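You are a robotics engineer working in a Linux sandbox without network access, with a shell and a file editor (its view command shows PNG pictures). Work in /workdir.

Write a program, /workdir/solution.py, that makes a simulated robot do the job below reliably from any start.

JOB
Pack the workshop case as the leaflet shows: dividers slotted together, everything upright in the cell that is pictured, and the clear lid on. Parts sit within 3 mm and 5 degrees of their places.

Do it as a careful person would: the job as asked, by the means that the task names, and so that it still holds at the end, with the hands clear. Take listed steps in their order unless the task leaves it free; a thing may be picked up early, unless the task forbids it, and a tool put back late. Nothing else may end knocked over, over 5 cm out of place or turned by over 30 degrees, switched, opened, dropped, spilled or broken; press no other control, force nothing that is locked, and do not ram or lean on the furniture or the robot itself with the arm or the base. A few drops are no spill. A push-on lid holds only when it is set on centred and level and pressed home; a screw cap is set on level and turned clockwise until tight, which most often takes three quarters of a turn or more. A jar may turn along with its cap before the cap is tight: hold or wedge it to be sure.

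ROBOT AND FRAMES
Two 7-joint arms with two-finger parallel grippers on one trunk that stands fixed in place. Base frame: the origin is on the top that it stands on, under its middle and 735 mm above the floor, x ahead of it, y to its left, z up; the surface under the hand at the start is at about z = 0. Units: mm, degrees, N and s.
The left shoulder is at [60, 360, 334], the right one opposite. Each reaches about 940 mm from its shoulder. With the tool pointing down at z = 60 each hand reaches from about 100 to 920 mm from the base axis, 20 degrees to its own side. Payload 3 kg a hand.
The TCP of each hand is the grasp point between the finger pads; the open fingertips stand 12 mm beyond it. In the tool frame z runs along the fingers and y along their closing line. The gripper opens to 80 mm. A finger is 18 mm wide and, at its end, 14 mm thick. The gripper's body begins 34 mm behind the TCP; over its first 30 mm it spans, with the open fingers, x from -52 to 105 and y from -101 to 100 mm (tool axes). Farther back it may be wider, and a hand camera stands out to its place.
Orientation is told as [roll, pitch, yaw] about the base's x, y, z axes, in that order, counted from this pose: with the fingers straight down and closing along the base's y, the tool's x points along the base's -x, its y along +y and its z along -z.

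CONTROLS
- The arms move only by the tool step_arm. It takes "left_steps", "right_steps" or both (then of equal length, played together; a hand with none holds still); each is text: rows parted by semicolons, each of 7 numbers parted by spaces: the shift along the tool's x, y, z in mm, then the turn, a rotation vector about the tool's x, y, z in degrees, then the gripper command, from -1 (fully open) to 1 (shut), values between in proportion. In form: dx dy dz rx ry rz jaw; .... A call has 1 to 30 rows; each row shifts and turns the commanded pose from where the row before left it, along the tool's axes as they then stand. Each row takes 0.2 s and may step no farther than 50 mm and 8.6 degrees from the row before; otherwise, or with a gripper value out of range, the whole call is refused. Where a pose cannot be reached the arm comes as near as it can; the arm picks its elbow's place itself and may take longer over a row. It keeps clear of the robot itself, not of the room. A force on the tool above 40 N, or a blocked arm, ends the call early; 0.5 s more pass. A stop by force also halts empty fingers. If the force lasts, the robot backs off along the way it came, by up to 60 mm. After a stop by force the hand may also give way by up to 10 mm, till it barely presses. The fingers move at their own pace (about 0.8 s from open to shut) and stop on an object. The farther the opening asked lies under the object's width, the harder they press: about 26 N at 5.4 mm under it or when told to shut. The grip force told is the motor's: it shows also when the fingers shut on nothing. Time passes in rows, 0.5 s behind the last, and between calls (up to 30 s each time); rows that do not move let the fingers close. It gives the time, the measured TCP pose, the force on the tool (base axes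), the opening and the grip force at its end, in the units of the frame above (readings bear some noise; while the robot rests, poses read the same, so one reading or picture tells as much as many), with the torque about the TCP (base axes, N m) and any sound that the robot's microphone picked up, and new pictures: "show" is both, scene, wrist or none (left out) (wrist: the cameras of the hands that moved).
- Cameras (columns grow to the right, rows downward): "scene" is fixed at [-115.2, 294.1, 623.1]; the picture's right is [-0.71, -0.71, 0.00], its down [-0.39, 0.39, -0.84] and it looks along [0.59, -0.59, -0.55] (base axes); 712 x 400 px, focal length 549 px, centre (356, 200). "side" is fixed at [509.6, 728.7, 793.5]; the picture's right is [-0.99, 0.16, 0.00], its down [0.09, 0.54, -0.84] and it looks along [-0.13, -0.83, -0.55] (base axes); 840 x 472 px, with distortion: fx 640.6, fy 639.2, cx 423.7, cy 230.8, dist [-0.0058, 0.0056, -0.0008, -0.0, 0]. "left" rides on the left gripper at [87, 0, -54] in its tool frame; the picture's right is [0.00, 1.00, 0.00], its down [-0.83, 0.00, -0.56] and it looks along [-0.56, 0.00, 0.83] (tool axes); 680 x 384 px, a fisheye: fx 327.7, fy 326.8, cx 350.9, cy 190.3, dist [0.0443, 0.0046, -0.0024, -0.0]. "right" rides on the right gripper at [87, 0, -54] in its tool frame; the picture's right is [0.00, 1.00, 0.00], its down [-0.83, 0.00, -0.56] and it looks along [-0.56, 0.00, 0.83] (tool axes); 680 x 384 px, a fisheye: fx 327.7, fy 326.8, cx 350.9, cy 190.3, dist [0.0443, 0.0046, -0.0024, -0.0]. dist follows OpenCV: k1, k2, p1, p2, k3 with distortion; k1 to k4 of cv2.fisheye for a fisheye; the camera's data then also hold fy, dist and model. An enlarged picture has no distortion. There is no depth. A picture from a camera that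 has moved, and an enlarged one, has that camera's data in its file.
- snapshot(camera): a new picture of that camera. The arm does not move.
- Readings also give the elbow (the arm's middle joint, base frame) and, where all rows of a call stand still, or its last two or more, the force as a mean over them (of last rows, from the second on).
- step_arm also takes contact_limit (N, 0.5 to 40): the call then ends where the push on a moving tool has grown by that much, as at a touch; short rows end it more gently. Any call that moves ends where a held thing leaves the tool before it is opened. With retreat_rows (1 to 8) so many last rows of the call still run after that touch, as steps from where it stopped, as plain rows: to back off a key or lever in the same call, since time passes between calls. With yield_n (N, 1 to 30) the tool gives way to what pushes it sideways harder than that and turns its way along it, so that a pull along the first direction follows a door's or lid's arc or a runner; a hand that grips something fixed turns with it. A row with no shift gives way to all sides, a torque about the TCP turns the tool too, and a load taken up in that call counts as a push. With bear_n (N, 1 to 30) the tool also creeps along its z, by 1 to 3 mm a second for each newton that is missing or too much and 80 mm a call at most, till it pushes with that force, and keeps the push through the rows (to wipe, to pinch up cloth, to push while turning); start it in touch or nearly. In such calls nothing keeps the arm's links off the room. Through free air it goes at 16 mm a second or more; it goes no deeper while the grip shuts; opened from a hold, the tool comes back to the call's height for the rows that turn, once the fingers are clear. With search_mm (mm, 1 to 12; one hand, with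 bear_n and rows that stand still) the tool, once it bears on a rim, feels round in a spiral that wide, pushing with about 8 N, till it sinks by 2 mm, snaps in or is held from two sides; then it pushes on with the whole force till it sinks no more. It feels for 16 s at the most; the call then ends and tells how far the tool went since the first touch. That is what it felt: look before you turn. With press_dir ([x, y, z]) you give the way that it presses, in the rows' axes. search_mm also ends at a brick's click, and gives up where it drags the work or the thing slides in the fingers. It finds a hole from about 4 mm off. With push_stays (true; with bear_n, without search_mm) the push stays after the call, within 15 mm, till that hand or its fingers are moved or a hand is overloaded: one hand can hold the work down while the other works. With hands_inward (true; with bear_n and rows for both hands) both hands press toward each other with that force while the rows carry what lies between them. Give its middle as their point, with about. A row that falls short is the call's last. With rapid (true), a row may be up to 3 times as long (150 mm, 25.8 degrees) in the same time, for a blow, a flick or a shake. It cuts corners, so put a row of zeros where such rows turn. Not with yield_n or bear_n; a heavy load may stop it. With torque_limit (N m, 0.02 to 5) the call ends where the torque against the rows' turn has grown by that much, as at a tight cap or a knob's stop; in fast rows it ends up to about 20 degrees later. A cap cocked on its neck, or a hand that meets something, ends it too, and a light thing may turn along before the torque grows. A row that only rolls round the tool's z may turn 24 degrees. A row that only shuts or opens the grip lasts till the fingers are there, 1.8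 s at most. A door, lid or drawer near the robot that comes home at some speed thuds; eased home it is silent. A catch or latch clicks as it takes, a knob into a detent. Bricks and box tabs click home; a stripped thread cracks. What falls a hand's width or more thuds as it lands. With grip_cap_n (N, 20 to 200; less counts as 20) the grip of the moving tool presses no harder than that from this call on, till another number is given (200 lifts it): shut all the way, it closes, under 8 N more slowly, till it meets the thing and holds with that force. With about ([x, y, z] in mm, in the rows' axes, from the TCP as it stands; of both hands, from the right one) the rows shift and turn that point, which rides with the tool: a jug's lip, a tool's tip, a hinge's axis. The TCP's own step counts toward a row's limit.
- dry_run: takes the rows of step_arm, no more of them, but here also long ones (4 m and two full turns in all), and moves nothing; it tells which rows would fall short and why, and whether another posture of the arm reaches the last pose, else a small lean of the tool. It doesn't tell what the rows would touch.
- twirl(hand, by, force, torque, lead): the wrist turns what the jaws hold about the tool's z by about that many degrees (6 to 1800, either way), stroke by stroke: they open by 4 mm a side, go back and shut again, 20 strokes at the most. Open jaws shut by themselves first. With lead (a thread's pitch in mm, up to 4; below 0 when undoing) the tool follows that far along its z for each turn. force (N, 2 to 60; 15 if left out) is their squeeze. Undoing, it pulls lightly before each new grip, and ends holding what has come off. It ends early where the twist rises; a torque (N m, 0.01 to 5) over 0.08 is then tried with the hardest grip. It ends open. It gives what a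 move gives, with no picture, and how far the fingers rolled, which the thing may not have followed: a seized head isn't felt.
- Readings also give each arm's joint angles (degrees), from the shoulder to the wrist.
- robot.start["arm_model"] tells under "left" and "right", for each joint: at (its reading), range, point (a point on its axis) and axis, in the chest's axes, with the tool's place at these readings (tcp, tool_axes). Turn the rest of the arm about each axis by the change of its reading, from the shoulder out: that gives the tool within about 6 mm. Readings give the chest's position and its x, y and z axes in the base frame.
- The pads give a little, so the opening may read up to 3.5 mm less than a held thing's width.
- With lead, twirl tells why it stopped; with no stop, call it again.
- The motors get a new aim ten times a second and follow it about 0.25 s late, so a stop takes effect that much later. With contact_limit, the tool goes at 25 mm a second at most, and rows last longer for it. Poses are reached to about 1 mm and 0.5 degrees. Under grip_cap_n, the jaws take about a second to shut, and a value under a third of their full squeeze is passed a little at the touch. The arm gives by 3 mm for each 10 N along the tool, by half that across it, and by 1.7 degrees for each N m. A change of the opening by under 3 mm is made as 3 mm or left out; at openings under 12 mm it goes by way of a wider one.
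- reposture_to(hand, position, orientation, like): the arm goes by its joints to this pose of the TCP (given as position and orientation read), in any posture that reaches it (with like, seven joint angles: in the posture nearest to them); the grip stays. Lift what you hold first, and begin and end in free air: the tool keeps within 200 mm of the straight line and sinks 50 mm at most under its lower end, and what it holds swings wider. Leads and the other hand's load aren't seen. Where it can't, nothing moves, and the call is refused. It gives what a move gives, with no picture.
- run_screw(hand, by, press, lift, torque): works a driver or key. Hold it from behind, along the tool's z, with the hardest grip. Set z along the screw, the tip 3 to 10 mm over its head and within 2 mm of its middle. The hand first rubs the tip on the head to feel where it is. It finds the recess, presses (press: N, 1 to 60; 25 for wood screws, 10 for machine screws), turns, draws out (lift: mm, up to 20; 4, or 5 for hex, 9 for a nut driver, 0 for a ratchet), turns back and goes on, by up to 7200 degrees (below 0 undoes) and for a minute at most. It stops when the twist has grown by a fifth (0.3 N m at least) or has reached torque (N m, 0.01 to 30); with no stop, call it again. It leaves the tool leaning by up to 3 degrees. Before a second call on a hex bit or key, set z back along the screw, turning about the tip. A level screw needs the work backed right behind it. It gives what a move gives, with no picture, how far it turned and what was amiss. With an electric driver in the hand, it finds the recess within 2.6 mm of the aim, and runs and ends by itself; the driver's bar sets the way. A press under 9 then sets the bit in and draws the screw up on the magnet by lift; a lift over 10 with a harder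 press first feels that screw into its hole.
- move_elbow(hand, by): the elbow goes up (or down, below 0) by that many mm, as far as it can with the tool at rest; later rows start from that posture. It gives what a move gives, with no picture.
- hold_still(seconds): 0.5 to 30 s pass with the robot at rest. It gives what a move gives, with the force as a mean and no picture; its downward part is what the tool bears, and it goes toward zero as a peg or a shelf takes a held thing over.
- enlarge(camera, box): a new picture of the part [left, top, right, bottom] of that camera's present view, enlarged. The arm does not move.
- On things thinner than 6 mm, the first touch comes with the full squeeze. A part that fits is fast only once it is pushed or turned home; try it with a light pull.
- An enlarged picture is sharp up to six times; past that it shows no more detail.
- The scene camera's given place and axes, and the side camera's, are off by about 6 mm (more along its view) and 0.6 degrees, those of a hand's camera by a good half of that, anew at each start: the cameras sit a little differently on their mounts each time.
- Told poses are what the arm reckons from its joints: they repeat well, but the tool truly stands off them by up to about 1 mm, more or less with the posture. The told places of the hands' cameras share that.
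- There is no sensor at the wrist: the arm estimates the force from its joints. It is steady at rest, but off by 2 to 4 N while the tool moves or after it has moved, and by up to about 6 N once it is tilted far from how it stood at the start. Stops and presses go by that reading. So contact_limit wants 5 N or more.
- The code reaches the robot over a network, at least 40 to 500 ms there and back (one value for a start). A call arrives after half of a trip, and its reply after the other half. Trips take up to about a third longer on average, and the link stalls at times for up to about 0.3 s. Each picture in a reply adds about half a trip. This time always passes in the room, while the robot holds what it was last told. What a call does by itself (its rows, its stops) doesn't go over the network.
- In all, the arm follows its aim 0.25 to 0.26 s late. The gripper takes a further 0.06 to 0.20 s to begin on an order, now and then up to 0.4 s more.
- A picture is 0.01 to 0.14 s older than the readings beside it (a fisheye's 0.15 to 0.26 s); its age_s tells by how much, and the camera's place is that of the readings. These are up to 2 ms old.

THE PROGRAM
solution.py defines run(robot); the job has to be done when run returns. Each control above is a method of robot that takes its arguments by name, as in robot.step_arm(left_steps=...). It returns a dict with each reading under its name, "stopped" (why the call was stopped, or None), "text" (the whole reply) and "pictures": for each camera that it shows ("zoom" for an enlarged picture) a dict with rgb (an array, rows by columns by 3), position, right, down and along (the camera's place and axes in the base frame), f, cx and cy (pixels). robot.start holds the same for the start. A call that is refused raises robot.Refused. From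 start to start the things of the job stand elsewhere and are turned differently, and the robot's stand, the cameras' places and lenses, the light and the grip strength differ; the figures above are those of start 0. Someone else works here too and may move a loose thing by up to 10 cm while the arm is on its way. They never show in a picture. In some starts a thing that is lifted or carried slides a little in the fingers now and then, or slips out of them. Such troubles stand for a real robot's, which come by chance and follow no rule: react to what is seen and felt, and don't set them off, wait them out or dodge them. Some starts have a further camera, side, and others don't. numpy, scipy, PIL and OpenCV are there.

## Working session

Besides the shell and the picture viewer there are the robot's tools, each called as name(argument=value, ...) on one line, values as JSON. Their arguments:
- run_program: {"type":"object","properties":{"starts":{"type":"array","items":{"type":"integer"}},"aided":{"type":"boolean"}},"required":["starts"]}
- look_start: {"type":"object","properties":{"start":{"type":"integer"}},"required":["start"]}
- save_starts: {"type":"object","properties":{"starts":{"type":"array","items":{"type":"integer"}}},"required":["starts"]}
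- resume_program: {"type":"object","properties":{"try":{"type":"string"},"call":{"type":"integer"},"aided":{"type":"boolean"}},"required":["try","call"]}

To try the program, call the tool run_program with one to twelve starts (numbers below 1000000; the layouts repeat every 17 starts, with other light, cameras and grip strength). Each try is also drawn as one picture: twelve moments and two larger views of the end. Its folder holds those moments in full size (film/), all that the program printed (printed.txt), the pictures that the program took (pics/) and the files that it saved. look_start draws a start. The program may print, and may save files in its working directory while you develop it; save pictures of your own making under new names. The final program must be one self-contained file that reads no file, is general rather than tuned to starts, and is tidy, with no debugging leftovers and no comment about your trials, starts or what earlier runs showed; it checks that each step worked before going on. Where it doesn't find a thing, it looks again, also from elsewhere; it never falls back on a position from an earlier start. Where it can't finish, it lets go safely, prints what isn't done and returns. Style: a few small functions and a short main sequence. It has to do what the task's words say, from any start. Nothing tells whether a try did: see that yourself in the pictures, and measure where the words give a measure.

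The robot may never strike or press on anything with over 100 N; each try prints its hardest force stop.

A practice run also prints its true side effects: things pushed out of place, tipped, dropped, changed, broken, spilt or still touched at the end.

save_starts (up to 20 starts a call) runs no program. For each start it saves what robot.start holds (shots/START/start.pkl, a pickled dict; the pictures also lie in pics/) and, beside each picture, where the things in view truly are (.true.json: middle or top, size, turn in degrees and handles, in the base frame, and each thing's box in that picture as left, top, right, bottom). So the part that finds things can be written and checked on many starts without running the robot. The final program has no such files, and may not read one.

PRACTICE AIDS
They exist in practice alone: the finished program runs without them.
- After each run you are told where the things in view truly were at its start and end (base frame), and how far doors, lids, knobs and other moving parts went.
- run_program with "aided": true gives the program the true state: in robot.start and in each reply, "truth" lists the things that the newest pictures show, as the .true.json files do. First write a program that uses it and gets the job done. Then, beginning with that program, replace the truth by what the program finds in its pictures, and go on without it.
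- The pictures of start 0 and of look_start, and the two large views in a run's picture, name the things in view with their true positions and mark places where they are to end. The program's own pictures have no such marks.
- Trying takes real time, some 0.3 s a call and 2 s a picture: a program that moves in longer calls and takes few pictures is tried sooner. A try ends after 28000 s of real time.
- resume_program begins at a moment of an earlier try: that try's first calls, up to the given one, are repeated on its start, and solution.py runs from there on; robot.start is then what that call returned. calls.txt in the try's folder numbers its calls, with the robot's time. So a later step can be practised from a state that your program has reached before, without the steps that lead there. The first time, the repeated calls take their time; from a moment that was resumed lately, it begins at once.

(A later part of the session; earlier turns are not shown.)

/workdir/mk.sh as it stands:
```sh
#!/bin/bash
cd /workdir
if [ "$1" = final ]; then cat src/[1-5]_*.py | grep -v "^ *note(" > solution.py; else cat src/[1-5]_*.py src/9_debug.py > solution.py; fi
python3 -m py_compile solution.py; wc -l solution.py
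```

```bash
cd /workdir && cat src/5_job.py
```

```text
# ---------------------------------------------------------------- what is where

def apart(thing, a, b):
    """How far the thing lies from itself in the two poses: sideways and in height."""
    gaps = apply(a, thing.corners()) - apply(b, thing.corners())
    sideways = norm((a - b)[:2, 3]) if thing.round else norm(gaps[:, :2], axis=1).max()
    return sideways, np.abs(gaps[:, 2]).max()


def find(views, thing, others=(), slack=STANDING, lifts=(0,)):
    """Find the thing anywhere over the board, standing on it or lifted by so much; None if it is not there."""
    pose, score = max((search(views, thing, (350, -370), (210, 320), BOARD + thing.size[2] + lift, None, others)
                       for lift in lifts), key=itemgetter(1))
    view = min(views, key=lambda v: norm(v.camera[:2, 3] - pose[:2, 3]) - 1000 * v.share(thing, pose))
    pose, support = fit(view, thing, pose, slack)
    return pose if score + support > .7 and score > .25 else None


def refind(view, thing, span, slack=STANDING, lifts=(0,)):
    """Measure the thing within span of where it is expected; None if it is not there."""
    pose, support = fit(view, thing, thing.pose, slack)
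    if support < .8:
        *middle, top, _, _, yaw = figures(thing.pose)
        yaws = yaw + min(3, 180 / norm(thing.size[:2])) * np.arange(-span // 4, span // 4 + 1)
        start, _ = max((search([view], thing, middle, span, top + lift, [yaw] if thing.round else yaws)
                        for lift in lifts), key=itemgetter(1))
        pose, support = max((pose, support), fit(view, thing, start, slack), key=itemgetter(1))
    return pose if support > .4 else None


class Scene:
    held = None

    def __init__(self):
        self.case, self.parts, self.leaflet, self.room = make_case(), make_parts(), make_leaflet(), make_room()
        self.lid, self.packed, self.area = self.parts[-1], [], None

    def obstacles(self, *but):
        return [thing for thing in (self.room, self.leaflet, self.case, *self.parts)
                if thing.pose is not None and thing not in (self.held, *but)]

    def loose(self):
        return [part for part in self.parts if part not in (self.held, *self.packed)]

    def locate(self, thing, pose):
        """Note where a thing is. The case has its front toward the robot, and takes its contents along."""
        if pose is None:
            raise Trouble(f'the {thing.name} is not where it was looked for')
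        if thing is self.case:
            pose = pose if pose[0, 1] > 0 else pose @ frame(yaw=180)
            for part in self.packed:
                part.pose = pose @ inv(thing.pose) @ part.pose
        thing.pose = pose

    def take_stock(self):
        """Note how far the things are spread at the start, and where the dividers' racks are."""
        self.area = np.vstack([apply(part.pose, part.corners()) for part in self.parts])[:, :2]
        self.room.blocks += [(*part.pose[:2, 3], part.size[0] * .7, 20, BOARD + 8, 0, 0)
                             for part in self.parts if part.thin]

    def case_seen(self, view):
        """The case and its contents as one thing, without the edges that are hidden in this view."""
        case, edges, coloured = copy(self.case), [self.case.edges], [False] * len(self.case.edges)
        for part in self.packed:
            own = part.edges[part.edges[:, 4] != 0] if part.thin else part.edges
            pose = inv(self.case.pose) @ part.pose
            edges.append(np.c_[apply(pose, own[:, :3]), own[:, 3:] @ pose[:3, :3].T].round(2))
            coloured += [not part.thin] * len(own)
        boxes = [part.box(raised(part.pose, -1)) for part in self.packed if not part.thin]
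        clear = view.past(boxes, apply(case.pose, np.vstack(edges)[:, :3]))
        case.edges, case.coloured = np.vstack(edges)[clear], np.array(coloured)[clear]
        case.pose = frame(*case.pose[:2, 3], BOARD + case.size[2], yaw=figures(case.pose)[5])
        case.tint = brightness if boxes else WOOD
        return case

    def settle(self, part, pose, tolerance=3.3):
        """Note where a part that is let go has come to rest; if that is its place, it is packed."""
        self.locate(part, pose)
        seat = self.case.pose @ part.place
        x, y, _, _, _, yaw = figures(inv(seat) @ pose)
        level_pose, turn = seat @ frame(x, y, yaw=yaw), (yaw + part.symmetry / 2) % part.symmetry - part.symmetry / 2
        note('result', np.array([x, y, turn, apart(part, pose, level_pose)[1]]))
        if np.hypot(x, y) < tolerance and (part.round or abs(turn) < 6) and apart(part, pose, level_pose)[1] < 6:
            part.pose = seat if part.thin else level_pose
            self.packed.append(part)

    def has_room(self, thing, pose, margin):
        """Whether the thing could stand there with this margin all round."""
        x, y = (np.linspace(-half, half, int(half)) for half in np.divide(thing.size[:2], 2) + margin)
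        ground = apply(pose, np.dstack(np.meshgrid(x, y, 0)).reshape(-1, 3))
        covers = (depth_inside(block, other.pose, ground)
                  for other in self.obstacles(thing, *self.packed) for block in other.blocks)
        return not any(np.any((inside > -1) & (top > BOARD + 1)) for inside, top in covers)

    def free_spots(self, part):
        """Where on the board the part could stand with room around it, the nearest spots first."""
        yaw = figures(self.case.pose)[5]
        half = np.abs(apply(frame(yaw=yaw), part.corners())[:, :2]).max(0)
        spots = product(*(np.arange(low, high, 12) for low, high in
                          zip(self.area.min(0) + half, self.area.max(0) - half)))
        for spot in sorted(spots, key=lambda s: norm(s - part.pose[:2, 3])):
            pose = frame(*spot, BOARD + part.size[2], yaw=yaw)
            if self.has_room(part, pose, 11 if part.small else 3):
                yield pose


# ---------------------------------------------------------------- fitting parts in

def slot_in(arm, seat):
    """Set a divider on the rim beside its grooves, sweep it across them end by end, and press it home."""
    def goal(along, across, lift):
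        return seat @ frame(along, across, lift) @ inv(arm.grip)

    def height():
        return (inv(seat) @ arm.pose @ arm.grip)[2, 3]

    arm.go(goal(0, -2.5, CASE_DEPTH + 4))
    if not arm.move(goal(0, -2.5, CASE_DEPTH - 5), step=1, contact_limit=6):
        return False
    rim = height()
    note('rim', figures(inv(seat) @ arm.pose @ arm.grip))
    corners = [(1.2, -2.5), (1.2, 2.5), (-1.2, 2.5), (-1.2, -2.5)] * 2
    arm.move(*[goal(*corner, rim - 1 - (k + 1) // 2) for k, corner in enumerate(corners)],
             goal(0, 0, rim - 6), step=1)
    for _ in range(2):
        arm.move(goal(0, 0, rim - CASE_DEPTH - 4), step=2.5, contact_limit=8)
        stop = height()
        note('sunk', rim - stop)
        if rim - stop > CASE_DEPTH - 2.5:
            return True
        arm.move(*[goal(x, y / 2, stop - 1 - k / 2) for k, (x, y) in enumerate(corners)], goal(0, 0, stop), step=1)
    return False


def level(arm, case, place):
    """Press a divider that has swung in the fingers on the wall that runs along it, so that it is level again."""
    wall = place.copy()
    wall[:2, 3] = (0, 57.5) if arm.load.size[0] > 200 else (np.copysign(113.5, place[0, 3]), 0)
    wall = raised(case @ wall, CASE_DEPTH)
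    arm.go(raised(wall, 25) @ inv(arm.grip))
    if arm.move(raised(wall, -12) @ inv(arm.grip), step=3, contact_limit=12):
        x, y, _, _, _, yaw = figures(arm.pose @ arm.grip)
        arm.grip = inv(arm.pose) @ frame(x, y, wall[2, 3], yaw=yaw)
    arm.go(raised(arm.pose, 30))


def lower_in(arm, seat, drop):
    """Lower a part to its seat, or as near to it as the fingers get; wiggle it if it meets an edge."""
    for wiggle in (1.5, 0):
        arm.move(raised(seat, drop or -3) @ inv(arm.grip), step=3, contact_limit=6)
        note('left', figures(inv(seat) @ arm.pose @ arm.grip), drop)
        if (arm.pose @ arm.grip - seat)[2, 3] < drop + 3:
            return True
        if wiggle:
            corners = wiggle * np.array([(1, 1), (-1, 1), (-1, -1), (1, -1), (1, 1), (0, 0)])
            arm.move(*[frame(x, y, -1.5) @ arm.pose for x, y in corners], step=1)
    return False


# ---------------------------------------------------------------- the job

class Job(Scene):
    def __init__(self, robot):
        super().__init__()
        self.right = Arm(robot, 'right', (60, -360, 334), (-135, 135), frame(420, -540, 450), (420, -380, 230),
                         ((0, 16), (-55, 36), (55, 36)))
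        self.left = Arm(robot, 'left', (60, 360, 334), (-275, 55), frame(400, 250, 360, yaw=-90), (400, -150, 230),
                        ((-90, 4), (-180, 8), (-260, 28)))
        self.refused, self.surveys, self.setbacks, self.setbacks_at_pick = robot.Refused, 0, 0, 0

    @property
    def holder(self):
        return next((arm for arm in (self.left, self.right) if arm.load), None)

    @property
    def held(self):
        return self.holder and self.holder.load

    def use(self, arm):
        """Get the other arm out of the way."""
        other = self.left if arm is self.right else self.right
        if norm((other.pose - other.rest)[:3, 3]) > 10:
            other.travel(other.rest, self.obstacles())

    def prepare(self, arm):
        self.use(arm)
        if not arm.calibrated:
            self.calibrate(arm)

    def overview(self, ys):
        """Pictures of the board from above, each time from a slightly different place."""
        self.use(self.right)
        x, shift = ((425, 0), (455, 35), (405, -35))[self.surveys % 3]
        views = []
        for y in np.add(ys, shift):
            self.right.travel(frame(x, y, 310, lean=28) @ DOWN, self.obstacles())
            views.append(self.right.look(np.array([(110, y - 230, 40), (590, y + 230, 40)])))
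        return views

    def survey(self):
        """Look the whole board over and note where everything is."""
        self.surveys += 1
        if not self.right.calibrated:
            self.locate(self.case, find(self.overview([-370]), self.case, (), ROUGHLY, (-6, 0, 6)))
            self.calibrate(self.right)
        views = self.overview([-540, -370, -200])
        if self.leaflet.pose is None:
            self.leaflet.pose = search(views, self.leaflet, (550, -370), 80, 0, np.arange(-15, 15, .5))[0]
        self.locate(self.case, refind(views[1], self.case_seen(views[1]), 110))
        found = [self.case]
        for part in self.loose():
            pose = find(views, part, found)
            if pose is not None or self.area is None:
                self.locate(part, pose)
                found.append(part)
            else:
                self.look_in_case(part, views[1])
        if self.area is None:
            self.take_stock()

    def look_in_case(self, part, view):
        """Look for a part that is not on the board at its place, or on top of what is packed."""
        placed = copy(part)
        placed.pose = self.case.pose @ part.place
        pose = refind(view, placed, 12, LOOSELY, range(0, 50, 7))
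        note('lost', part.name, pose is None)
        if pose is not None:
            self.settle(part, pose)

    def find_case(self, arm):
        """Measure the case from close by; returns the view and how far the case has moved."""
        view, expected = arm.look(apply(self.case.pose, self.case.corners())), self.case.pose
        self.locate(self.case, refind(view, self.case_seen(view), 8))
        return view, apart(self.case, self.case.pose, expected)[0]

    def calibrate(self, arm):
        """Work out how the hand's camera sits from how it sees the case from three sides."""
        seen = []
        for yaw, lean in arm.outlooks:
            pose = frame(*self.case.pose[:3, 3], 0, lean, yaw) @ DOWN
            pose = pose @ frame(*-apply(arm.eye, np.array([[0, 0, 230 + 10 * self.setbacks]]))[0])
            arm.travel(arm.nearest_clear(pose, self.obstacles()), self.obstacles())
            view = arm.look(apply(self.case.pose, self.case.corners(15)))
            pose = refind(view, self.case_seen(view), 20, ROUGHLY, range(-12, 13, 3))
            if pose is None:
                raise Trouble('the case is not where it was')
            seen.append((view.camera, inv(view.camera) @ pose))

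        def misfit(x):
            case = frame(x[6], x[7], BOARD + self.case.size[2], yaw=x[8])
            errors = [figures(inv(case) @ camera @ frame(*x[:6]) @ pose) for camera, pose in seen]
            return np.r_[(errors / np.repeat((.4, .1), 3)).ravel(), x[:6] / np.repeat((4, .5), 3)]

        result = least_squares(misfit, np.r_[np.zeros(6), figures(pose)[[0, 1, 5]]])
        note('mount', result.x[:6], np.abs(result.fun).max())
        if np.abs(result.fun).max() > 5:
            raise Trouble('the views of the case do not agree')
        arm.mount, arm.calibrated = frame(*result.x[:6]), True

    def plan_draw(self):
        """The arm that can draw a case that stands too near outward, its first pose, and how far; or None."""
        shifts = range(int(CASE_DISTANCE - self.case.pose[0, 3]), 8, -2)
        shift = next((s for s in shifts if self.has_room(self.case, self.case.pose @ frame(y=s), 4)), 0)
        for arm, lean in product((self.right, self.left), range(0, 53, 4)) if shift else ():
            start = self.case.pose @ frame(y=38, yaw=90) @ grip_pose(lean, 0, 12)
            if not arm.load and arm.reaches(start) and headroom(start, 42, self.obstacles()) > 0:
                return arm, start, shift

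    def draw_case(self, arm, start, shift):
        """Draw the case outward with two fingers behind its far wall."""
        self.prepare(arm)
        arm.gap = 42
        arm.travel(raised(start, 40), self.obstacles())
        if self.find_case(arm)[1] > 4 or arm.move(start, step=5, contact_limit=7):
            raise Trouble('the fingers do not get into the case')
        arm.move(frame(*self.case.pose[:3, 1] * (8 + shift)) @ start, step=3)
        arm.go(frame(x=-6) @ arm.pose, frame(-6, 0, 40) @ arm.pose)
        self.locate(self.case, self.case.pose @ frame(y=shift))
        self.find_case(arm)

    def pick(self, part, plan):
        arm, grip = plan.arm, frame(yaw=plan.twist) @ plan.grip
        self.prepare(arm)
        arm.gap = plan.gap
        arm.travel(raised(part.pose @ grip, 50), self.obstacles())
        expected = part.pose
        self.locate(part, refind(arm.look(apply(part.pose, part.corners(12))), part, 12))
        if apart(part, part.pose, expected)[0] > 5:
            raise Trouble(f'the {part.name} has been moved')
        arm.go(raised(part.pose @ grip, 45))
        arm.move(part.pose @ grip, step=5, contact_limit=7)
        if (arm.pose - part.pose @ grip)[2, 3] > 3:
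            raise Trouble(f'something is in the way of the {part.name}')
        self.setbacks_at_pick = self.setbacks
        arm.grasp(part, part.pose @ frame(yaw=plan.twist))

    def sight(self, arm):
        """Measure how the held part sits in the fingers, and where the case is. Returns whether that worked."""
        part = copy(arm.load)
        outline = apply(arm.grip, part.corners(8))
        outline[:, 0] = np.maximum(outline[:, 0], -40)
        view = arm.look(apply(arm.pose, outline), at_load=True)
        if not arm.holds():
            raise Trouble(f'the {part.name} has left the hand')
        part.pose = arm.pose @ arm.grip
        pose = refind(view, part, 12, HELD if part.small else HELD_LEVEL, (0,) if part.thin else (0, -4, -8))
        if pose is not None:
            arm.grip = inv(arm.pose) @ pose
        if self.find_case(arm)[1] > 6:
            raise Trouble('the case has been moved')
        return pose is not None

    def put_in(self, arm, turn, drop):
        """Bring the held part over its place, aim it from two heights, and fit it in."""
        part = arm.load
        place = part.place @ turn
        entry = max(part.size[2] - place[2, 3], drop)

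        def goal(lift):
            return raised(self.case.pose @ place, lift) @ inv(arm.grip)

        def fits(bias):
            for lift in (8, 4):
                if not self.sight(arm):
                    return False
                arm.go(goal(entry + lift))
            seat = self.case.pose @ place
            if part.thin:
                return slot_in(arm, seat @ frame(bias))
            drop = drop_heights(part, seat, inv(arm.grip), self.obstacles())
            return drop < entry + 4 and lower_in(arm, seat, drop)

        self.use(arm)
        arm.travel(goal(entry + 30), self.obstacles())
        for bias in (0, .8, -.8):
            if fits(bias):
                return self.let_go_in_case(arm)
            arm.go(raised(arm.pose, (goal(entry + 30) - arm.pose)[2, 3]))
            if part.thin:
                level(arm, self.case.pose, place)
            arm.go(goal(entry + 30))
        raise Trouble(f'the {part.name} does not go in')

    def let_go_in_case(self, arm):
        """Let go of the part, the lid after a firm push, and see whether it lies in its place."""
        part = arm.load
        if part is self.lid:
            arm.move(*[raised(arm.pose, -9)] * 3, arm.pose, step=1.5)
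        place = inv(self.case.pose) @ arm.pose @ arm.grip
        place = frame(*part.place[:3, 3], yaw=figures(place)[5])
        part.pose = self.case.pose @ place
        arm.release()
        view = arm.look(apply(part.pose, part.corners())) if part is self.lid else self.find_case(arm)[0]
        part.pose = self.case.pose @ place
        self.settle(part, refind(view, part, 8, LOOSELY, range(0, 30, 7)))

    def plan(self, part, target=None, moved=None, to=None):
        """A grip that brings the part to the target, or else to its place, if one thing were moved or gone."""
        obstacles, start = self.obstacles(part, moved), part.pose
        if moved is part:
            start = to
        elif to is not None:
            obstacles.append(copy(moved))
            obstacles[-1].pose = to
        arms = (self.left, self.right) if part.size[0] > 200 else (self.right, self.left)
        target = self.case.pose @ part.place if target is None else target
        return plan_grip(arms, part, start, target, obstacles, variety=4 * max(self.setbacks - 1, 0))

    def shifts(self, part):
        """Things that can be gripped, each with the spots from which the part is nearer to being packed."""
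        movable = [thing for thing in self.loose() if not thing.thin and self.plan(thing, thing.pose)]
        movable.sort(key=lambda thing: norm((thing.pose - part.pose)[:2, 3]))
        for target, thing in product((None, part.pose), movable):
            if target is None if thing is part else self.plan(part, target, thing):
                yield thing, (spot for spot in self.free_spots(thing) if self.plan(part, target, thing, spot))
        for thing in movable:
            if thing is not part and norm((thing.pose - part.pose)[:2, 3]) < 150:
                yield thing, (spot for spot in self.free_spots(thing) if norm((spot - part.pose)[:2, 3]) > 200)

    def make_way(self, part):
        """Shift the part to where it can be gripped better, or a thing that keeps the hand from it."""
        for thing, spots in self.shifts(part):
            for spot in spots:
                plan = self.plan(thing, spot)
                if plan:
                    self.pick(thing, plan)
                    return self.set_down(plan.arm, [spot])
        raise Trouble(f'no grip brings the {part.name} to its place')

    def set_down(self, arm, spots=()):
        """Set the held part down on the board, at one of these spots or else at the nearest free one."""
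        part = arm.load
        for spot in chain(spots, self.free_spots(part)):
            if way := plan_release(arm, spot, self.obstacles()):
                part.pose = spot @ way[0]
                self.use(arm)
                arm.travel(raised(part.pose, 52) @ inv(arm.grip), self.obstacles())
                arm.move(raised(part.pose, -3) @ inv(arm.grip), step=3, contact_limit=6)
                if (arm.pose @ arm.grip - spot)[2, 3] > 8:
                    raise Trouble(f'something is in the way where the {part.name} was to stand')
                return arm.release()
        raise Trouble(f'there is no room to set the {part.name} down')

    def advance(self, part):
        """One step that brings the part to its place, or at least nearer to it."""
        arm, draw = self.holder, self.plan_draw()
        if draw and self.setbacks < 4:
            self.draw_case(*draw)
        elif arm:
            way = arm.load is part and plan_release(arm, self.case.pose @ part.place, self.obstacles())
            if way and not (part.small and self.setbacks > self.setbacks_at_pick + 1):
                self.put_in(arm, *way)
            else:
                self.set_down(arm)
        elif plan := self.plan(part):
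            self.pick(part, plan)
        else:
            self.settle(part, part.pose, tolerance=5)
            if part not in self.packed:
                self.make_way(part)

    def withdraw(self):
        """Raise both hands clear; one that has lost its load opens first."""
        for arm in (self.left, self.right):
            if arm.load and not arm.holds():
                arm.load = None
                arm.set_gap(20)
            arm.move(raised(arm.pose, max(140 - arm.pose[2, 3], 0)))

    def pack(self, part):
        """Pack this part, looking everything over anew after each setback. Returns whether it is packed."""
        self.setbacks, unsure = 0, self.area is None
        for _ in range(40):
            if part in self.packed or self.setbacks > 9:
                break
            try:
                if unsure:
                    self.withdraw()
                    self.survey()
                else:
                    self.advance(part)
                unsure = False
            except (Trouble, self.refused) as trouble:
                print(trouble)
                self.setbacks, unsure = self.setbacks + 1, True
        return part in self.packed

    def stand_clear(self):
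        """Set down what is still held, and bring both hands to rest."""
        for _ in range(3):
            try:
                self.withdraw()
                if self.holder:
                    self.set_down(self.holder)
                self.use(self.left)
                return self.use(self.right)
            except (Trouble, self.refused) as trouble:
                print(trouble)


def run(robot):
    job = Job(robot)
    for part in job.parts:
        if not job.pack(part):
            break
    job.stand_clear()
    missing = [part.name for part in job.parts if part not in job.packed]
    print('Not packed: ' + ', '.join(missing) if missing else 'The case is packed and its lid is on.')
```

```bash
cd /workdir && cat src/9_debug.py && cat drops.py && cat v/exp_drop.py && cat tb.sh lg.sh && ls runs | tail -30
```

```text
# DEBUG
import pickle, time, traceback
np.set_printoptions(precision=2, suppress=True, linewidth=220)
LOG = []; CALLS = []; TRUTH = {}; OUT = open('log.txt', 'w'); N = [0]; NOW = [0]; JOB = []
def say(*a): print(*a, file=OUT, flush=True)
def note(*a): say('   note', *[round(x, 1) if isinstance(x, float) else x for x in a])
TN = {'case': 'workshop case', 'lid': 'clear lid'}
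def tr(thing, pose):
    w = TN.get(thing.name, thing.name).split()
    c = [t for t in TRUTH.get('t', []) if w[0] in t['name'] and w[-1] in t['name']]
    if not c: return ''
    t = min(c, key=lambda t: norm(np.array(t['centre'][:2]) - pose[:2, 3]))
    return 'TRUE %s top %s yaw %s tilt %s' % (t['centre'][:2], t['foot_top_z'][1], t['yaw'], t['tilt'])
class Proxy:
    def __init__(s, r): s.r = r; s.start = r.start; s.Refused = r.Refused
    def __getattr__(s, n):
        def f(**k):
            r = getattr(s.r, n)(**k); N[0] += 1; CALLS.append((n, k, {a: b for a, b in r.items() if a != 'pictures'})); NOW[0] = r.get('t', NOW[0])
            if r.get('truth') and r.get('pictures'):
                t = r['truth']; TRUTH['t'] = t['things'] if isinstance(t, dict) else t
            if n == 'reposture_to' or (r.get('right_elbow') and r['right_elbow'][1] < -525 and n == 'step_arm'): say('   !elbow call', N[0], n, r['right_elbow'], r['right_joint angles'])
            if r.get('stopped'): say('   !stop call', N[0], r['stopped'][:230])
            for line in r.get('text', '').split('\n'):
                if any(w in line for w in ('sound', 'heard', 'microphone', 'click', 'thud', 'out of reach', 'short by', 'leant', 'struck', 'lean on')): say('   !text call', N[0], line[:190])
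            return r
        return f
_fit = fit
def fit(view, thing, pose, slack, window=3):
    p, s = _fit(view, thing, pose, slack, window); views = [view]
    LOG.append(dict(call=views[0].call, calls=[v.call for v in views], name=thing.name, camera=views[0].camera, start=pose, pose=p, slack=slack, support=s))
    if not QUIET[0]: say('   fit', views[0].call, thing.name, figures(p), 'd', figures(inv(pose) @ p), 'sup %.2f' % s, 'score %.2f' % SCORE[0], tr(thing, p))
    LOG[-1].update(score=SCORE[0], true=tr(thing, p), quiet=QUIET[0]); SCORE[0] = 0
    return p, s
_search = search
def search(views, thing, *a, **k):
    p, s = _search(views, thing, *a, **k)
    SCORE[0] = max(SCORE[0], s)
    return p, s
QUIET = [0]; SCORE = [0]
_look = Arm.look
def look(s, *a, **k):
    v = _look(s, *a, **k); v.call = N[0]; v.tool = s.pose
    np.savez_compressed('view%03d.npz' % N[0], rgb=np.uint8(v.rgb * 255 + .5), camera=v.camera, f=v.f, centre=v.centre, tool=s.pose, free=v.free)
    return v
Arm.look = look
def wrap(name, quiet=0):
    old = getattr(Job, name)
    def new(s, *a, **k):
        d = []
        for x in a:
            if isinstance(x, Thing): d.append(x.name)
            if isinstance(x, Arm): d.append('%s %s gap %.1f' % (x.side, x.load and x.load.name, x.opening))
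            if isinstance(x, Plan):
                g = x.grip; d.append('%s yaw %.0f lean %.0f off %s twist %s gap %s' % (x.arm.side, x.arm.heading(a[0].pose @ g), figures(g @ DOWN)[4], g[:3, 3], x.twist, x.gap))
        if name == 'put_in': d.append('yaw %.0f drop %.1f' % (a[0].heading(s.case.pose @ a[0].load.place @ a[1] @ inv(a[0].grip)), a[2]))
        if name != 'advance': say('%s [call %d t %.0f]' % (name, N[0], NOW[0]), *d)
        QUIET[0] += quiet
        try: r = old(s, *a, **k)
        except Trouble as t:
            if name in ('advance', 'survey'): say('   TROUBLE call', N[0], t)
            raise
        finally: QUIET[0] -= quiet
        if name == 'survey': say('    ', '; '.join('%s %s' % (p.name[:8], figures(p.pose)[[0, 1, 5]].round(1)) for p in [s.leaflet, s.case] + s.parts if p not in s.packed))
        return r
    setattr(Job, name, new)
for n_ in ('calibrate', 'pick', 'put_in', 'set_down', 'make_way', 'advance', 'draw_case'): wrap(n_)
wrap('survey', 1)
_run = run
def run(robot):
    t0 = time.time()
    try: _run(Proxy(robot))
    except Exception: say(traceback.format_exc()); print('EXC', traceback.format_exc()[-200:])
    finally: pickle.dump(LOG, open('log.pkl', 'wb')); pickle.dump(CALLS, open('calls.pkl', 'wb')); say('END t', NOW[0], 'calls', N[0], 'real %.0f' % (time.time() - t0))
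"""drop dataset helpers"""
import sys, pickle, glob, time
exec(''.join(open(f'src/{n}.py').read() for n in ('1_things', '2_vision', '3_arm', '4_plan', '5_job')))
note = lambda *a: None
np.set_printoptions(precision=1, suppress=True, linewidth=200)
def load(run, c):
    d = np.load('%s/view%03d.npz' % (run, c)); v = View.__new__(View)
    v.camera, v.f, v.centre, v.rgb, v.tool, v.free = d['camera'], float(d['f']), d['centre'], np.float32(d['rgb']) / 255, d['tool'], d['free']; return v
def samples(pat):
    for run in sorted(glob.glob('runs/' + pat)):
        try: D = pickle.load(open(run + '/drops.pkl', 'rb'))
        except Exception: continue
        for d in D: d['run'] = run; yield d
def bright(v): return np.uint8((v.rgb / max(v.rgb.mean() * 2.2, .3)).clip(0, 1) ** .8 * 255).copy()
def sheet(ims, n, out, size=260):
    ims = [cv2.resize(i, (size, size), interpolation=cv2.INTER_AREA) for i in ims]
    while len(ims) % n: ims.append(ims[0] * 0)
    cv2.imwrite(out, np.vstack([np.hstack(ims[i:i + n]) for i in range(0, len(ims), n)])[..., ::-1])
if __name__ == '__main__':
    ims = []
    for k, d in enumerate(samples(sys.argv[1])):
        t = d['truth']; print(k, d['run'][5:], d['name'], t['centre'], t['yaw'], t['tilt'], t['foot_top_z'], 'lost', d['lost'][:3, 3])
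        im = bright(load(d['run'], d['near'][int(sys.argv[2])])); cv2.putText(im, str(k), (5, 50), 0, 2, (255, 255, 0), 4); ims.append(im)
    sheet(ims, 6, 'v/a.png')

RND = np.random.default_rng()
def drop_travel(arm, goal, obstacles, lo=0., hi=1.):
    """travel, but let go on the way"""
    got = []
    old = arm.go; arm.go = lambda *p: got.extend(p)
    arm.travel(goal, obstacles); arm.go = old
    poses = arm.pose, *got
    rows = [row for a, b in zip(poses, poses[1:]) for row in rows_between(a, b, 1, 45)]
    k = int(RND.uniform(lo, hi) * len(rows)); jaw = 1 - (arm.load.width + 14) / 40
    rows = rows[:k] + [' '.join(r.split()[:6] + ['%.3f' % jaw]) for r in rows[k:k + 3]]
    say('DROP', arm.load.name, k, len(poses))
    for f in range(0, len(rows), 30): arm.read(arm.robot.step_arm(**{arm.side + '_steps': ';'.join(rows[f:f + 30])}))
    arm.set_gap(arm.load.width + 14); arm.set_gap(0)
def look_round(job, point):
    arm, views = job.right, []
    for dx, dy in ((0, -140), (-70, 0), (0, 140), (70, 0)):
        pose = frame(point[0] + dx, point[1] + dy, 250, lean=30 + dx / 5) @ DOWN
        pose = pose @ frame(*-arm.eye[:3, 3])
        arm.travel(arm.nearest_clear(pose, job.obstacles()), job.obstacles())
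        views.append(arm.look(np.array([(point[0] + x, point[1] + y, 40) for x, y in product((-R[0], R[0]), repeat=2)])))
    return views
R = [60]
def run(robot):
    robot = Proxy(robot); data = []
    job = Job(robot); job.survey()
    try:
        for i, part in enumerate(job.parts):
            if i < FIRST: job.pack(part); continue
            if i >= LAST: break
            while not job.holder: job.advance(part)
            arm = job.holder; turn, drop = plan_release(arm, job.case.pose @ part.place, job.obstacles())
            place = part.place @ turn; entry = max(part.size[2] - place[2, 3], drop)
            drop_travel(arm, raised(job.case.pose @ place, entry + 30) @ inv(arm.grip), job.obstacles(), .25, .95)
            lost = arm.pose @ arm.grip; job.withdraw(); job.surveys = 1
            wide = job.overview([-540, -370, -200])
            w = TN.get(part.name, part.name).split()
            truth = {}
            for c in CALLS[-9:]:
                if c[0] == 'enlarge':
                    t = c[2]['truth']
                    for x in (t['things'] if isinstance(t, dict) else t): truth[x['name'], tuple(x['centre'])] = x
            known = [p.pose[:2, 3] for p in job.parts if p is not part and p.name == part.name and p.pose is not None] + [np.array(d['truth']['centre'][:2]) for d in data if d['name'] == part.name]
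            t = [x for x in truth.values() if w[0] in x['name'] and w[-1] in x['name'] and all(norm(k - x['centre'][:2]) > 3 for k in known)][0]
            R[0] = 50 if part.small else 100 if i else 130
            part.pose = None
            near = look_round(job, t['centre'])
            say('LANDED', t)
            data.append(dict(name=part.name, index=i, truth=t, lost=lost, wide=[v.call for v in wide], near=[v.call for v in near], poses=[p.pose for p in job.parts], case=job.case.pose, leaflet=job.leaflet.pose, packed=len(job.packed)))
            pickle.dump(data, open('drops.pkl', 'wb'))
    except Exception: say(traceback.format_exc()); print('EXC', traceback.format_exc()[-300:])
    pickle.dump(LOG, open('log.pkl', 'wb')); pickle.dump(CALLS, open('calls.pkl', 'wb'))
#!/bin/bash
# tb.sh run before after [max]: log round the troubles
grep -v "!stop.*changed by as much" runs/$1/log.txt | grep -m ${4:-3} -B ${2:-4} -A ${3:-1} "TROUBLE\|Traceback" | sed -E 's/ +/ /g; s/\[ /[/g' | cut -c1-200
#!/bin/bash
# lg.sh run [from-pattern]: short log
sed -n "/${2:-^pick}/,\$p" runs/$1*/log.txt | grep -v "^  File\|^    \|!stop.*changed by as much" | sed -E 's/ +/ /g; s/\[ /[/g; s/ d \[[^]]*\]//' | cut -c1-190
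022_start5
022_start9
023_start1
024_start1
025_start0
025_start1
025_start4
025_start5
026_start1
027_start1
027_start11
027_start14
027_start15
027_start16
027_start6
027_start7
027_start8
028_start1
028_start11
028_start28
028_start7
029_start12
029_start14
029_start2
029_start6
029_start9
030_start10
030_start13
030_start16
030_start3
```

View /workdir/start0/pics/000_scene.png

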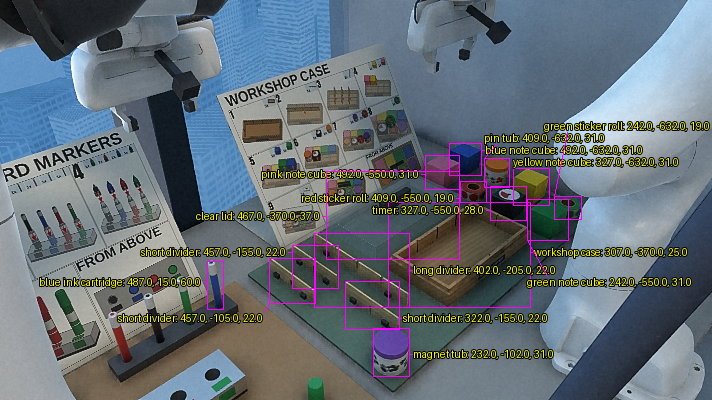

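```bash
cd /workdir && ./mk.sh final && python3 drops.py '029*' 1 | cut -c1-200
```

```text
1046 solution.py
0 029_start12 long divider [350.0, -301.0, 44.0] -43.0 90 [42.0, 45.0] lost [ 339.5 -324.2  142. ]
1 029_start12 short divider [391.0, -231.0, 10.0] -2.0 90 [8.0, 11.0] lost [ 337.3 -280.7  140.5]
2 029_start12 short divider [321.0, -378.0, 32.0] 3.0 89 [14.0, 49.0] lost [ 305.8 -368.3  100.2]
3 029_start12 short divider [272.0, -434.0, 49.0] -1.0 23 [13.0, 84.0] lost [ 305.2 -425.1  101.1]
4 029_start14 short divider [309.0, -235.0, 10.0] 0.0 90 [8.0, 11.0] lost [ 306.4 -313.1  125.6]
5 029_start14 short divider [445.0, -505.0, 284.0] -179.0 102 [225.0, 342.0] lost [ 307.4 -369.1  100.7]
6 029_start14 short divider [428.0, -444.0, 43.0] -178.0 90 [41.0, 44.0] lost [ 306.  -425.3  124.1]
7 029_start2 short divider [399.0, -179.0, 10.0] 1.0 90 [8.0, 11.0] lost [ 358.6 -240.3  142. ]
8 029_start2 short divider [280.0, -454.0, 44.0] 6.0 90 [42.0, 45.0] lost [ 283.4 -435.4   99.3]
9 029_start6 short divider [329.0, -313.0, 44.0] -26.0 90 [42.0, 45.0] lost [ 306.2 -314.1   99.2]
10 029_start6 short divider [381.0, -242.0, 21.0] 1.0 23 [8.0, 35.0] lost [ 328.2 -332.1  141.1]
11 029_start6 short divider [366.0, -331.0, 47.0] 4.0 90 [45.0, 48.0] lost [ 325.5 -392.3  141.3]
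12 029_start9 long divider [307.0, -358.0, 43.0] -87.0 8 [14.0, 72.0] lost [ 306.1 -368.4   99.8]
13 029_start9 short divider [403.0, -226.0, 10.0] -1.0 90 [8.0, 11.0] lost [ 336.8 -280.2  141.5]
14 029_start9 short divider [323.0, -154.0, 22.0] 0.0 8 [8.0, 36.0] lost [ 312.3 -282.3  141.7]
15 029_start9 short divider [423.0, -184.0, 10.0] 2.0 90 [8.0, 11.0] lost [ 389.6 -246.2  142.5]
```

run_program(starts=[102,105,109])

```text
start 102: the program ran to its end; ended at 811 s after 476 calls; force stops 0; side effects: case cross0 is still touched; picture: runs/031_start102/film.png
truly, at the start (base frame, mm): workshop case middle [307.0, -370.0, 25.0], turned -90.0 degrees; long divider middle [402.0, -205.0, 22.0], turned 0.0 degrees; short divider middle [457.0, -155.0, 22.0], turned 0.0 degrees; short divider middle [457.0, -105.0, 22.0], turned 0.0 degrees; short divider middle [322.0, -155.0, 22.0], turned 0.0 degrees; pink note cube middle [492.0, -550.0, 31.0], turned -90.0 degrees; yellow note cube middle [327.0, -632.0, 31.0], turned -90.0 degrees; green note cube middle [242.0, -550.0, 31.0], turned -90.0 degrees; blue note cube middle [492.0, -632.0, 31.0], turned -90.0 degrees; pin tub middle [409.0, -632.0, 31.0], turned -90.0 degrees; timer middle [327.0, -550.0, 28.0], turned -90.0 degrees; magnet tub middle [232.0, -102.0, 31.0], turned -90.0 degrees; red sticker roll middle [409.0, -550.0, 19.0], turned -90.0 degrees; green sticker roll middle [242.0, -632.0, 19.0], turned -90.0 degrees; clear lid middle [467.0, -370.0, 37.0], turned -90.0 degrees; blue ink cartridge middle [487.0, 15.0, 60.0], turned -90.0 degrees
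truly, at the end (base frame, mm): workshop case middle [307.0, -370.0, 25.0], turned -90.0 degrees; long divider middle [298.0, -358.0, 30.0], turned -79.0 degrees; short divider middle [307.0, -427.0, 129.0], turned -90.0 degrees; short divider middle [457.0, -105.0, 22.0], turned 0.0 degrees; short divider middle [334.0, -30.0, 10.0], turned 21.0 degrees; pink note cube middle [492.0, -550.0, 31.0], turned -90.0 degrees; yellow note cube middle [327.0, -632.0, 31.0], turned -90.0 degrees; green note cube middle [242.0, -550.0, 31.0], turned -90.0 degrees; blue note cube middle [492.0, -632.0, 31.0], turned -90.0 degrees; pin tub middle [409.0, -632.0, 31.0], turned -90.0 degrees; timer middle [327.0, -550.0, 28.0], turned -90.0 degrees; magnet tub middle [232.0, -102.0, 31.0], turned -90.0 degrees; red sticker roll middle [409.0, -550.0, 19.0], turned -90.0 degrees; green sticker roll middle [242.0, -632.0, 19.0], turned -90.0 degrees; clear lid middle [467.0, -370.0, 37.0], turned -90.0 degrees; green work board middle [367.0, -370.0, 9.0], turned -90.0 degrees
the left arm did not get where it should: stopped in row 16 (left hand): the held thing left the tool; the commanded pose is now the measured one
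the long divider does not go in
the long divider does not go in
the long divider does not go in
the left arm did not get where it should: stopped in row 14 (left hand): the held thing left the tool; the commanded pose is now the measured one
the left arm did not get where it should: out of reach
the long divider does not go in
the long divider does not go in
the long divider does not go in
the long divider does not go in
there is no room to set the long divider down
there is no room to set the long divider down
there is no room to set the long divider down
Not packed: long divider, short divider, short divider, short divider, pink cube, yellow cube, green cube, blue cube, pin tub, timer, red roll, magnet tub, green roll, lid

start 105: the program ran to its end; ended at 668 s after 458 calls; force stops 0; side effects: none; picture: runs/031_start105/film.png
truly, at the start (base frame, mm): workshop case middle [298.0, -374.0, 25.0], turned -88.0 degrees; long divider middle [389.0, -207.0, 22.0], turned 2.0 degrees; short divider middle [442.0, -155.0, 22.0], turned 2.0 degrees; short divider middle [441.0, -105.0, 22.0], turned 2.0 degrees; short divider middle [307.0, -159.0, 22.0], turned 2.0 degrees; pink note cube middle [488.0, -549.0, 31.0], turned -88.0 degrees; yellow note cube middle [326.0, -636.0, 31.0], turned -88.0 degrees; green note cube middle [238.0, -556.0, 31.0], turned -88.0 degrees; blue note cube middle [490.0, -631.0, 31.0], turned -88.0 degrees; pin tub middle [407.0, -633.0, 31.0], turned -88.0 degrees; timer middle [323.0, -554.0, 28.0], turned -88.0 degrees; magnet tub middle [216.0, -109.0, 31.0], turned -88.0 degrees; red sticker roll middle [405.0, -551.0, 19.0], turned -88.0 degrees; green sticker roll middle [241.0, -638.0, 19.0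], turned -88.0 degrees; clear lid middle [458.0, -370.0, 37.0], turned -88.0 degrees; blue ink cartridge middle [487.0, 15.0, 60.0], turned -90.0 degrees
truly, at the end (base frame, mm): workshop case middle [296.0, -374.0, 25.0], turned -88.0 degrees; long divider middle [296.0, -374.0, 28.0], turned -88.0 degrees; short divider middle [296.0, -374.0, 28.0], turned 2.0 degrees; short divider middle [298.0, -430.0, 28.0], turned 2.0 degrees; short divider middle [295.0, -318.0, 28.0], turned 2.0 degrees; pink note cube middle [322.0, -289.0, 37.0], turned -88.0 degrees; yellow note cube middle [323.0, -345.0, 37.0], turned -178.0 degrees; green note cube middle [325.0, -402.0, 37.0], turned -90.0 degrees; blue note cube middle [327.0, -456.0, 37.0], turned 92.0 degrees; pin tub middle [266.0, -291.0, 37.0], turned -132.0 degrees; timer middle [266.0, -346.0, 34.0], turned -88.0 degrees; magnet tub middle [268.0, -458.0, 37.0], turned -87.0 degrees; red sticker roll middle [269.0, -403.0, 25.0], turned -94.0 degrees; green sticker roll middle [269.0, -402.0, 47.0], turned -116.0 degrees; clear lid middle [296.0, -374.0, 63.0], turned -89.0 degrees; red barrel middle [487.0, 265.0, 55.0], turned -90.0 degrees
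the right arm did not get where it should: stopped in row 2 (right hand): the held thing left the tool; the commanded pose is now the measured one
the red roll is not where it was looked for
The case is packed and its lid is on.

start 109: the program ran to its end; ended at 586 s after 424 calls; force stops 0; side effects: none; picture: runs/031_start109/film.png
truly, at the start (base frame, mm): workshop case middle [307.0, -370.0, 25.0], turned -90.0 degrees; long divider middle [402.0, -205.0, 22.0], turned 0.0 degrees; short divider middle [457.0, -155.0, 22.0], turned 0.0 degrees; short divider middle [457.0, -105.0, 22.0], turned 0.0 degrees; short divider middle [322.0, -155.0, 22.0], turned 0.0 degrees; pink note cube middle [492.0, -550.0, 31.0], turned -90.0 degrees; yellow note cube middle [327.0, -632.0, 31.0], turned -90.0 degrees; green note cube middle [242.0, -550.0, 31.0], turned -90.0 degrees; blue note cube middle [492.0, -632.0, 31.0], turned -90.0 degrees; pin tub middle [409.0, -632.0, 31.0], turned -90.0 degrees; timer middle [327.0, -550.0, 28.0], turned -90.0 degrees; magnet tub middle [232.0, -102.0, 31.0], turned -90.0 degrees; red sticker roll middle [409.0, -550.0, 19.0], turned -90.0 degrees; green sticker roll middle [242.0, -632.0, 19.0], turned -90.0 degrees; clear lid middle [467.0, -370.0, 37.0], turned -90.0 degrees; blue ink cartridge middle [487.0, 15.0, 60.0], turned -90.0 degrees
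truly, at the end (base frame, mm): workshop case middle [304.0, -369.0, 25.0], turned -91.0 degrees; long divider middle [304.0, -369.0, 28.0], turned -91.0 degrees; short divider middle [304.0, -369.0, 28.0], turned -1.0 degrees; short divider middle [304.0, -425.0, 28.0], turned -1.0 degrees; short divider middle [305.0, -313.0, 28.0], turned -1.0 degrees; pink note cube middle [332.0, -286.0, 37.0], turned -91.0 degrees; yellow note cube middle [332.0, -341.0, 37.0], turned -91.0 degrees; green note cube middle [332.0, -397.0, 37.0], turned -91.0 degrees; blue note cube middle [331.0, -452.0, 37.0], turned 180.0 degrees; pin tub middle [277.0, -285.0, 37.0], turned -121.0 degrees; timer middle [275.0, -340.0, 34.0], turned -90.0 degrees; magnet tub middle [275.0, -452.0, 37.0], turned -91.0 degrees; red sticker roll middle [275.0, -398.0, 25.0], turned -91.0 degrees; green sticker roll middle [276.0, -397.0, 47.0], turned -117.0 degrees; clear lid middle [304.0, -369.0, 63.0], turned -90.0 degrees; red barrel middle [487.0, 265.0, 55.0], turned -90.0 degrees
the blue cube is not where it was looked for
The case is packed and its lid is on.
```

View /workdir/runs/031_start102/film.png

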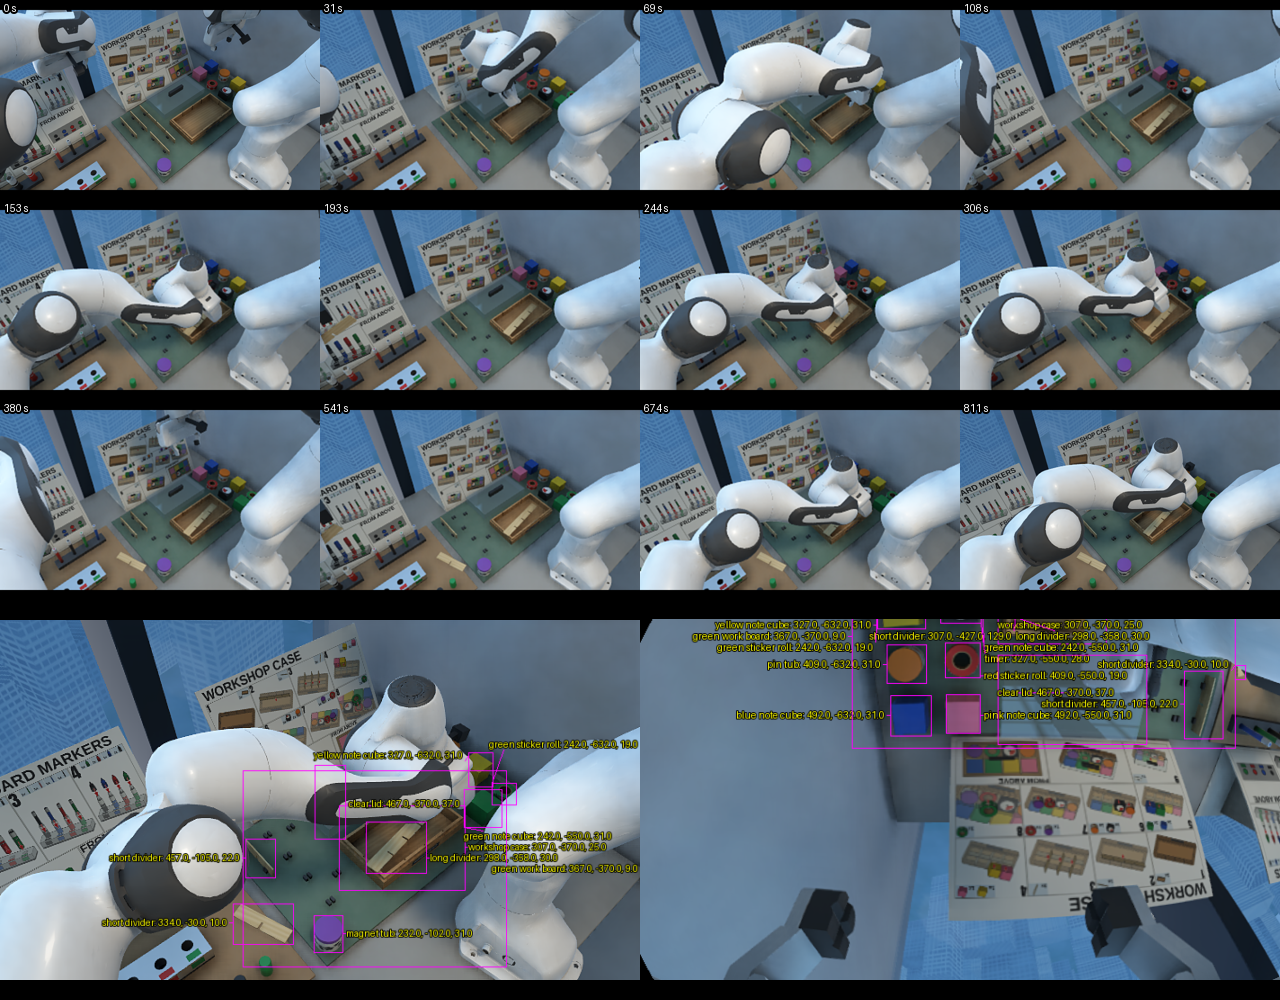

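```bash
cd /workdir && ls runs/031_start102 && head -c 1500 runs/031_start102/calls.txt; grep -n -i "left the tool" runs/031_start102/calls.txt | cut -c1-200; ls runs/031_start102/pics | head -30
```

```text
calls.txt
film
film.png
pics
printed.txt
solution.py
1 0.8 s step_arm
2 1.8 s step_arm
3 5.9 s step_arm
4 8.6 s step_arm
5 9.8 s hold_still
6 10.1 s enlarge
7 19.8 s step_arm
8 21.0 s hold_still
9 21.2 s enlarge
10 24.5 s step_arm
11 25.7 s hold_still
12 25.9 s enlarge
13 30.9 s step_arm
14 32.1 s hold_still
15 32.3 s enlarge
16 35.6 s step_arm
17 36.8 s hold_still
18 37.0 s enlarge
19 39.4 s step_arm
20 40.6 s hold_still
21 40.8 s enlarge
22 43.2 s step_arm
23 44.5 s hold_still
24 44.8 s enlarge
25 63.2 s step_arm
26 67.7 s step_arm
27 68.9 s hold_still
28 69.1 s enlarge
29 73.2 s step_arm
30 74.4 s hold_still
31 74.6 s enlarge
32 79.1 s step_arm
33 80.3 s hold_still
34 80.5 s enlarge
35 85.0 s step_arm
36 86.2 s hold_still
37 86.4 s enlarge
38 87.5 s step_arm
39 90.0 s step_arm
40 91.1 s step_arm
41 92.3 s hold_still
42 93.5 s step_arm
43 97.2 s step_arm
44 98.5 s step_arm
45 99.7 s hold_still
46 100.6 s step_arm
47 101.5 s step_arm
48 108.1 s step_arm
49 110.5 s step_arm
50 111.7 s hold_still
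51 111.9 s enlarge
52 114.5 s step_arm
53 115.7 s hold_still
54 115.9 s enlarge
55 118.3 s step_arm
56 119.6 s hold_still
57 119.8 s enlarge
58 135.5 s step_arm
59 140.0 s step_arm
60 141.2 s hold_still
61 141.4 s enlarge
62 142.5 s step_arm
63 145.2 s step_arm
64 146.4 s step_arm
65 147.6 s hold_still
66 148.8 s step_arm
67 153.0 s step_arm
68 154.3 s hold_still
69 154.5 s enlarge
70 155.9 s hold_still
71 156.1 s enlarge
72 157.1 s step_arm
73 158.2 s step_arm
74 161.3 s step_arm
75 162.2 s step_arm
76 163.6 s step_arm
77 164.7 s hold_000_left.json
000_left.png
000_right.json
000_right.png
000_scene.json
000_scene.png
000_side.json
000_side.png
007_zoom.json
007_zoom.png
011_zoom.json
011_zoom.png
015_zoom.json
015_zoom.png
019_zoom.json
019_zoom.png
023_zoom.json
023_zoom.png
026_zoom.json
026_zoom.png
030_zoom.json
030_zoom.png
036_zoom.json
036_zoom.png
040_zoom.json
040_zoom.png
044_zoom.json
044_zoom.png
048_zoom.json
048_zoom.png
```

```bash
cd /workdir && cp v/a.png v/a29.png && python3 drops.py '030*' 1 | cut -c1-200 && cp v/a.png v/a30.png
```

```text
0 030_start10 timer [268.0, -454.0, 51.0] -91.0 90 [15.0, 86.0] lost [ 275.3 -342.4  136.1]
1 030_start10 red roll [314.0, -442.0, 71.0] -90.0 0 [60.0, 82.0] lost [ 275.6 -397.5  118.7]
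2 030_start10 magnet tub [273.0, -391.0, 56.0] -16.0 58 [19.0, 94.0] lost [ 273.2 -453.4  139.7]
3 030_start10 green roll [263.0, -573.0, 19.0] 93.0 180 [8.0, 30.0] lost [ 273.3 -397.6  134. ]
4 030_start10 lid [369.0, -372.0, 69.0] -91.0 36 [8.0, 130.0] lost [ 302.9 -371.2  143.4]
5 030_start13 pink cube [384.0, -378.0, 55.0] -90.0 40 [21.0, 89.0] lost [ 332.9 -286.3  138.2]
6 030_start13 yellow cube [324.0, -343.0, 61.0] -112.0 52 [19.0, 103.0] lost [ 330.3 -342.4  116.6]
7 030_start13 green cube [262.0, -561.0, 33.0] 71.0 90 [8.0, 58.0] lost [ 330.9 -398.5  140.1]
8 030_start16 pink cube [329.0, -286.0, 49.0] -89.0 39 [16.0, 83.0] lost [ 329.7 -285.8  117.3]
9 030_start3 timer [272.0, -410.0, 58.0] -87.0 46 [18.0, 97.0] lost [ 268.6 -346.4  111.5]
10 030_start3 red roll [456.0, -505.0, 309.0] -75.0 8 [294.0, 325.0] lost [ 271.4 -403.5   93.9]
11 030_start3 magnet tub [216.0, -109.0, 31.0] -88.0 0 [8.0, 53.0] lost [ 271.7 -458.8  134.1]
12 030_start3 green roll [291.0, -567.0, 19.0] 119.0 180 [8.0, 30.0] lost [ 265.  -441.8  132.6]
```

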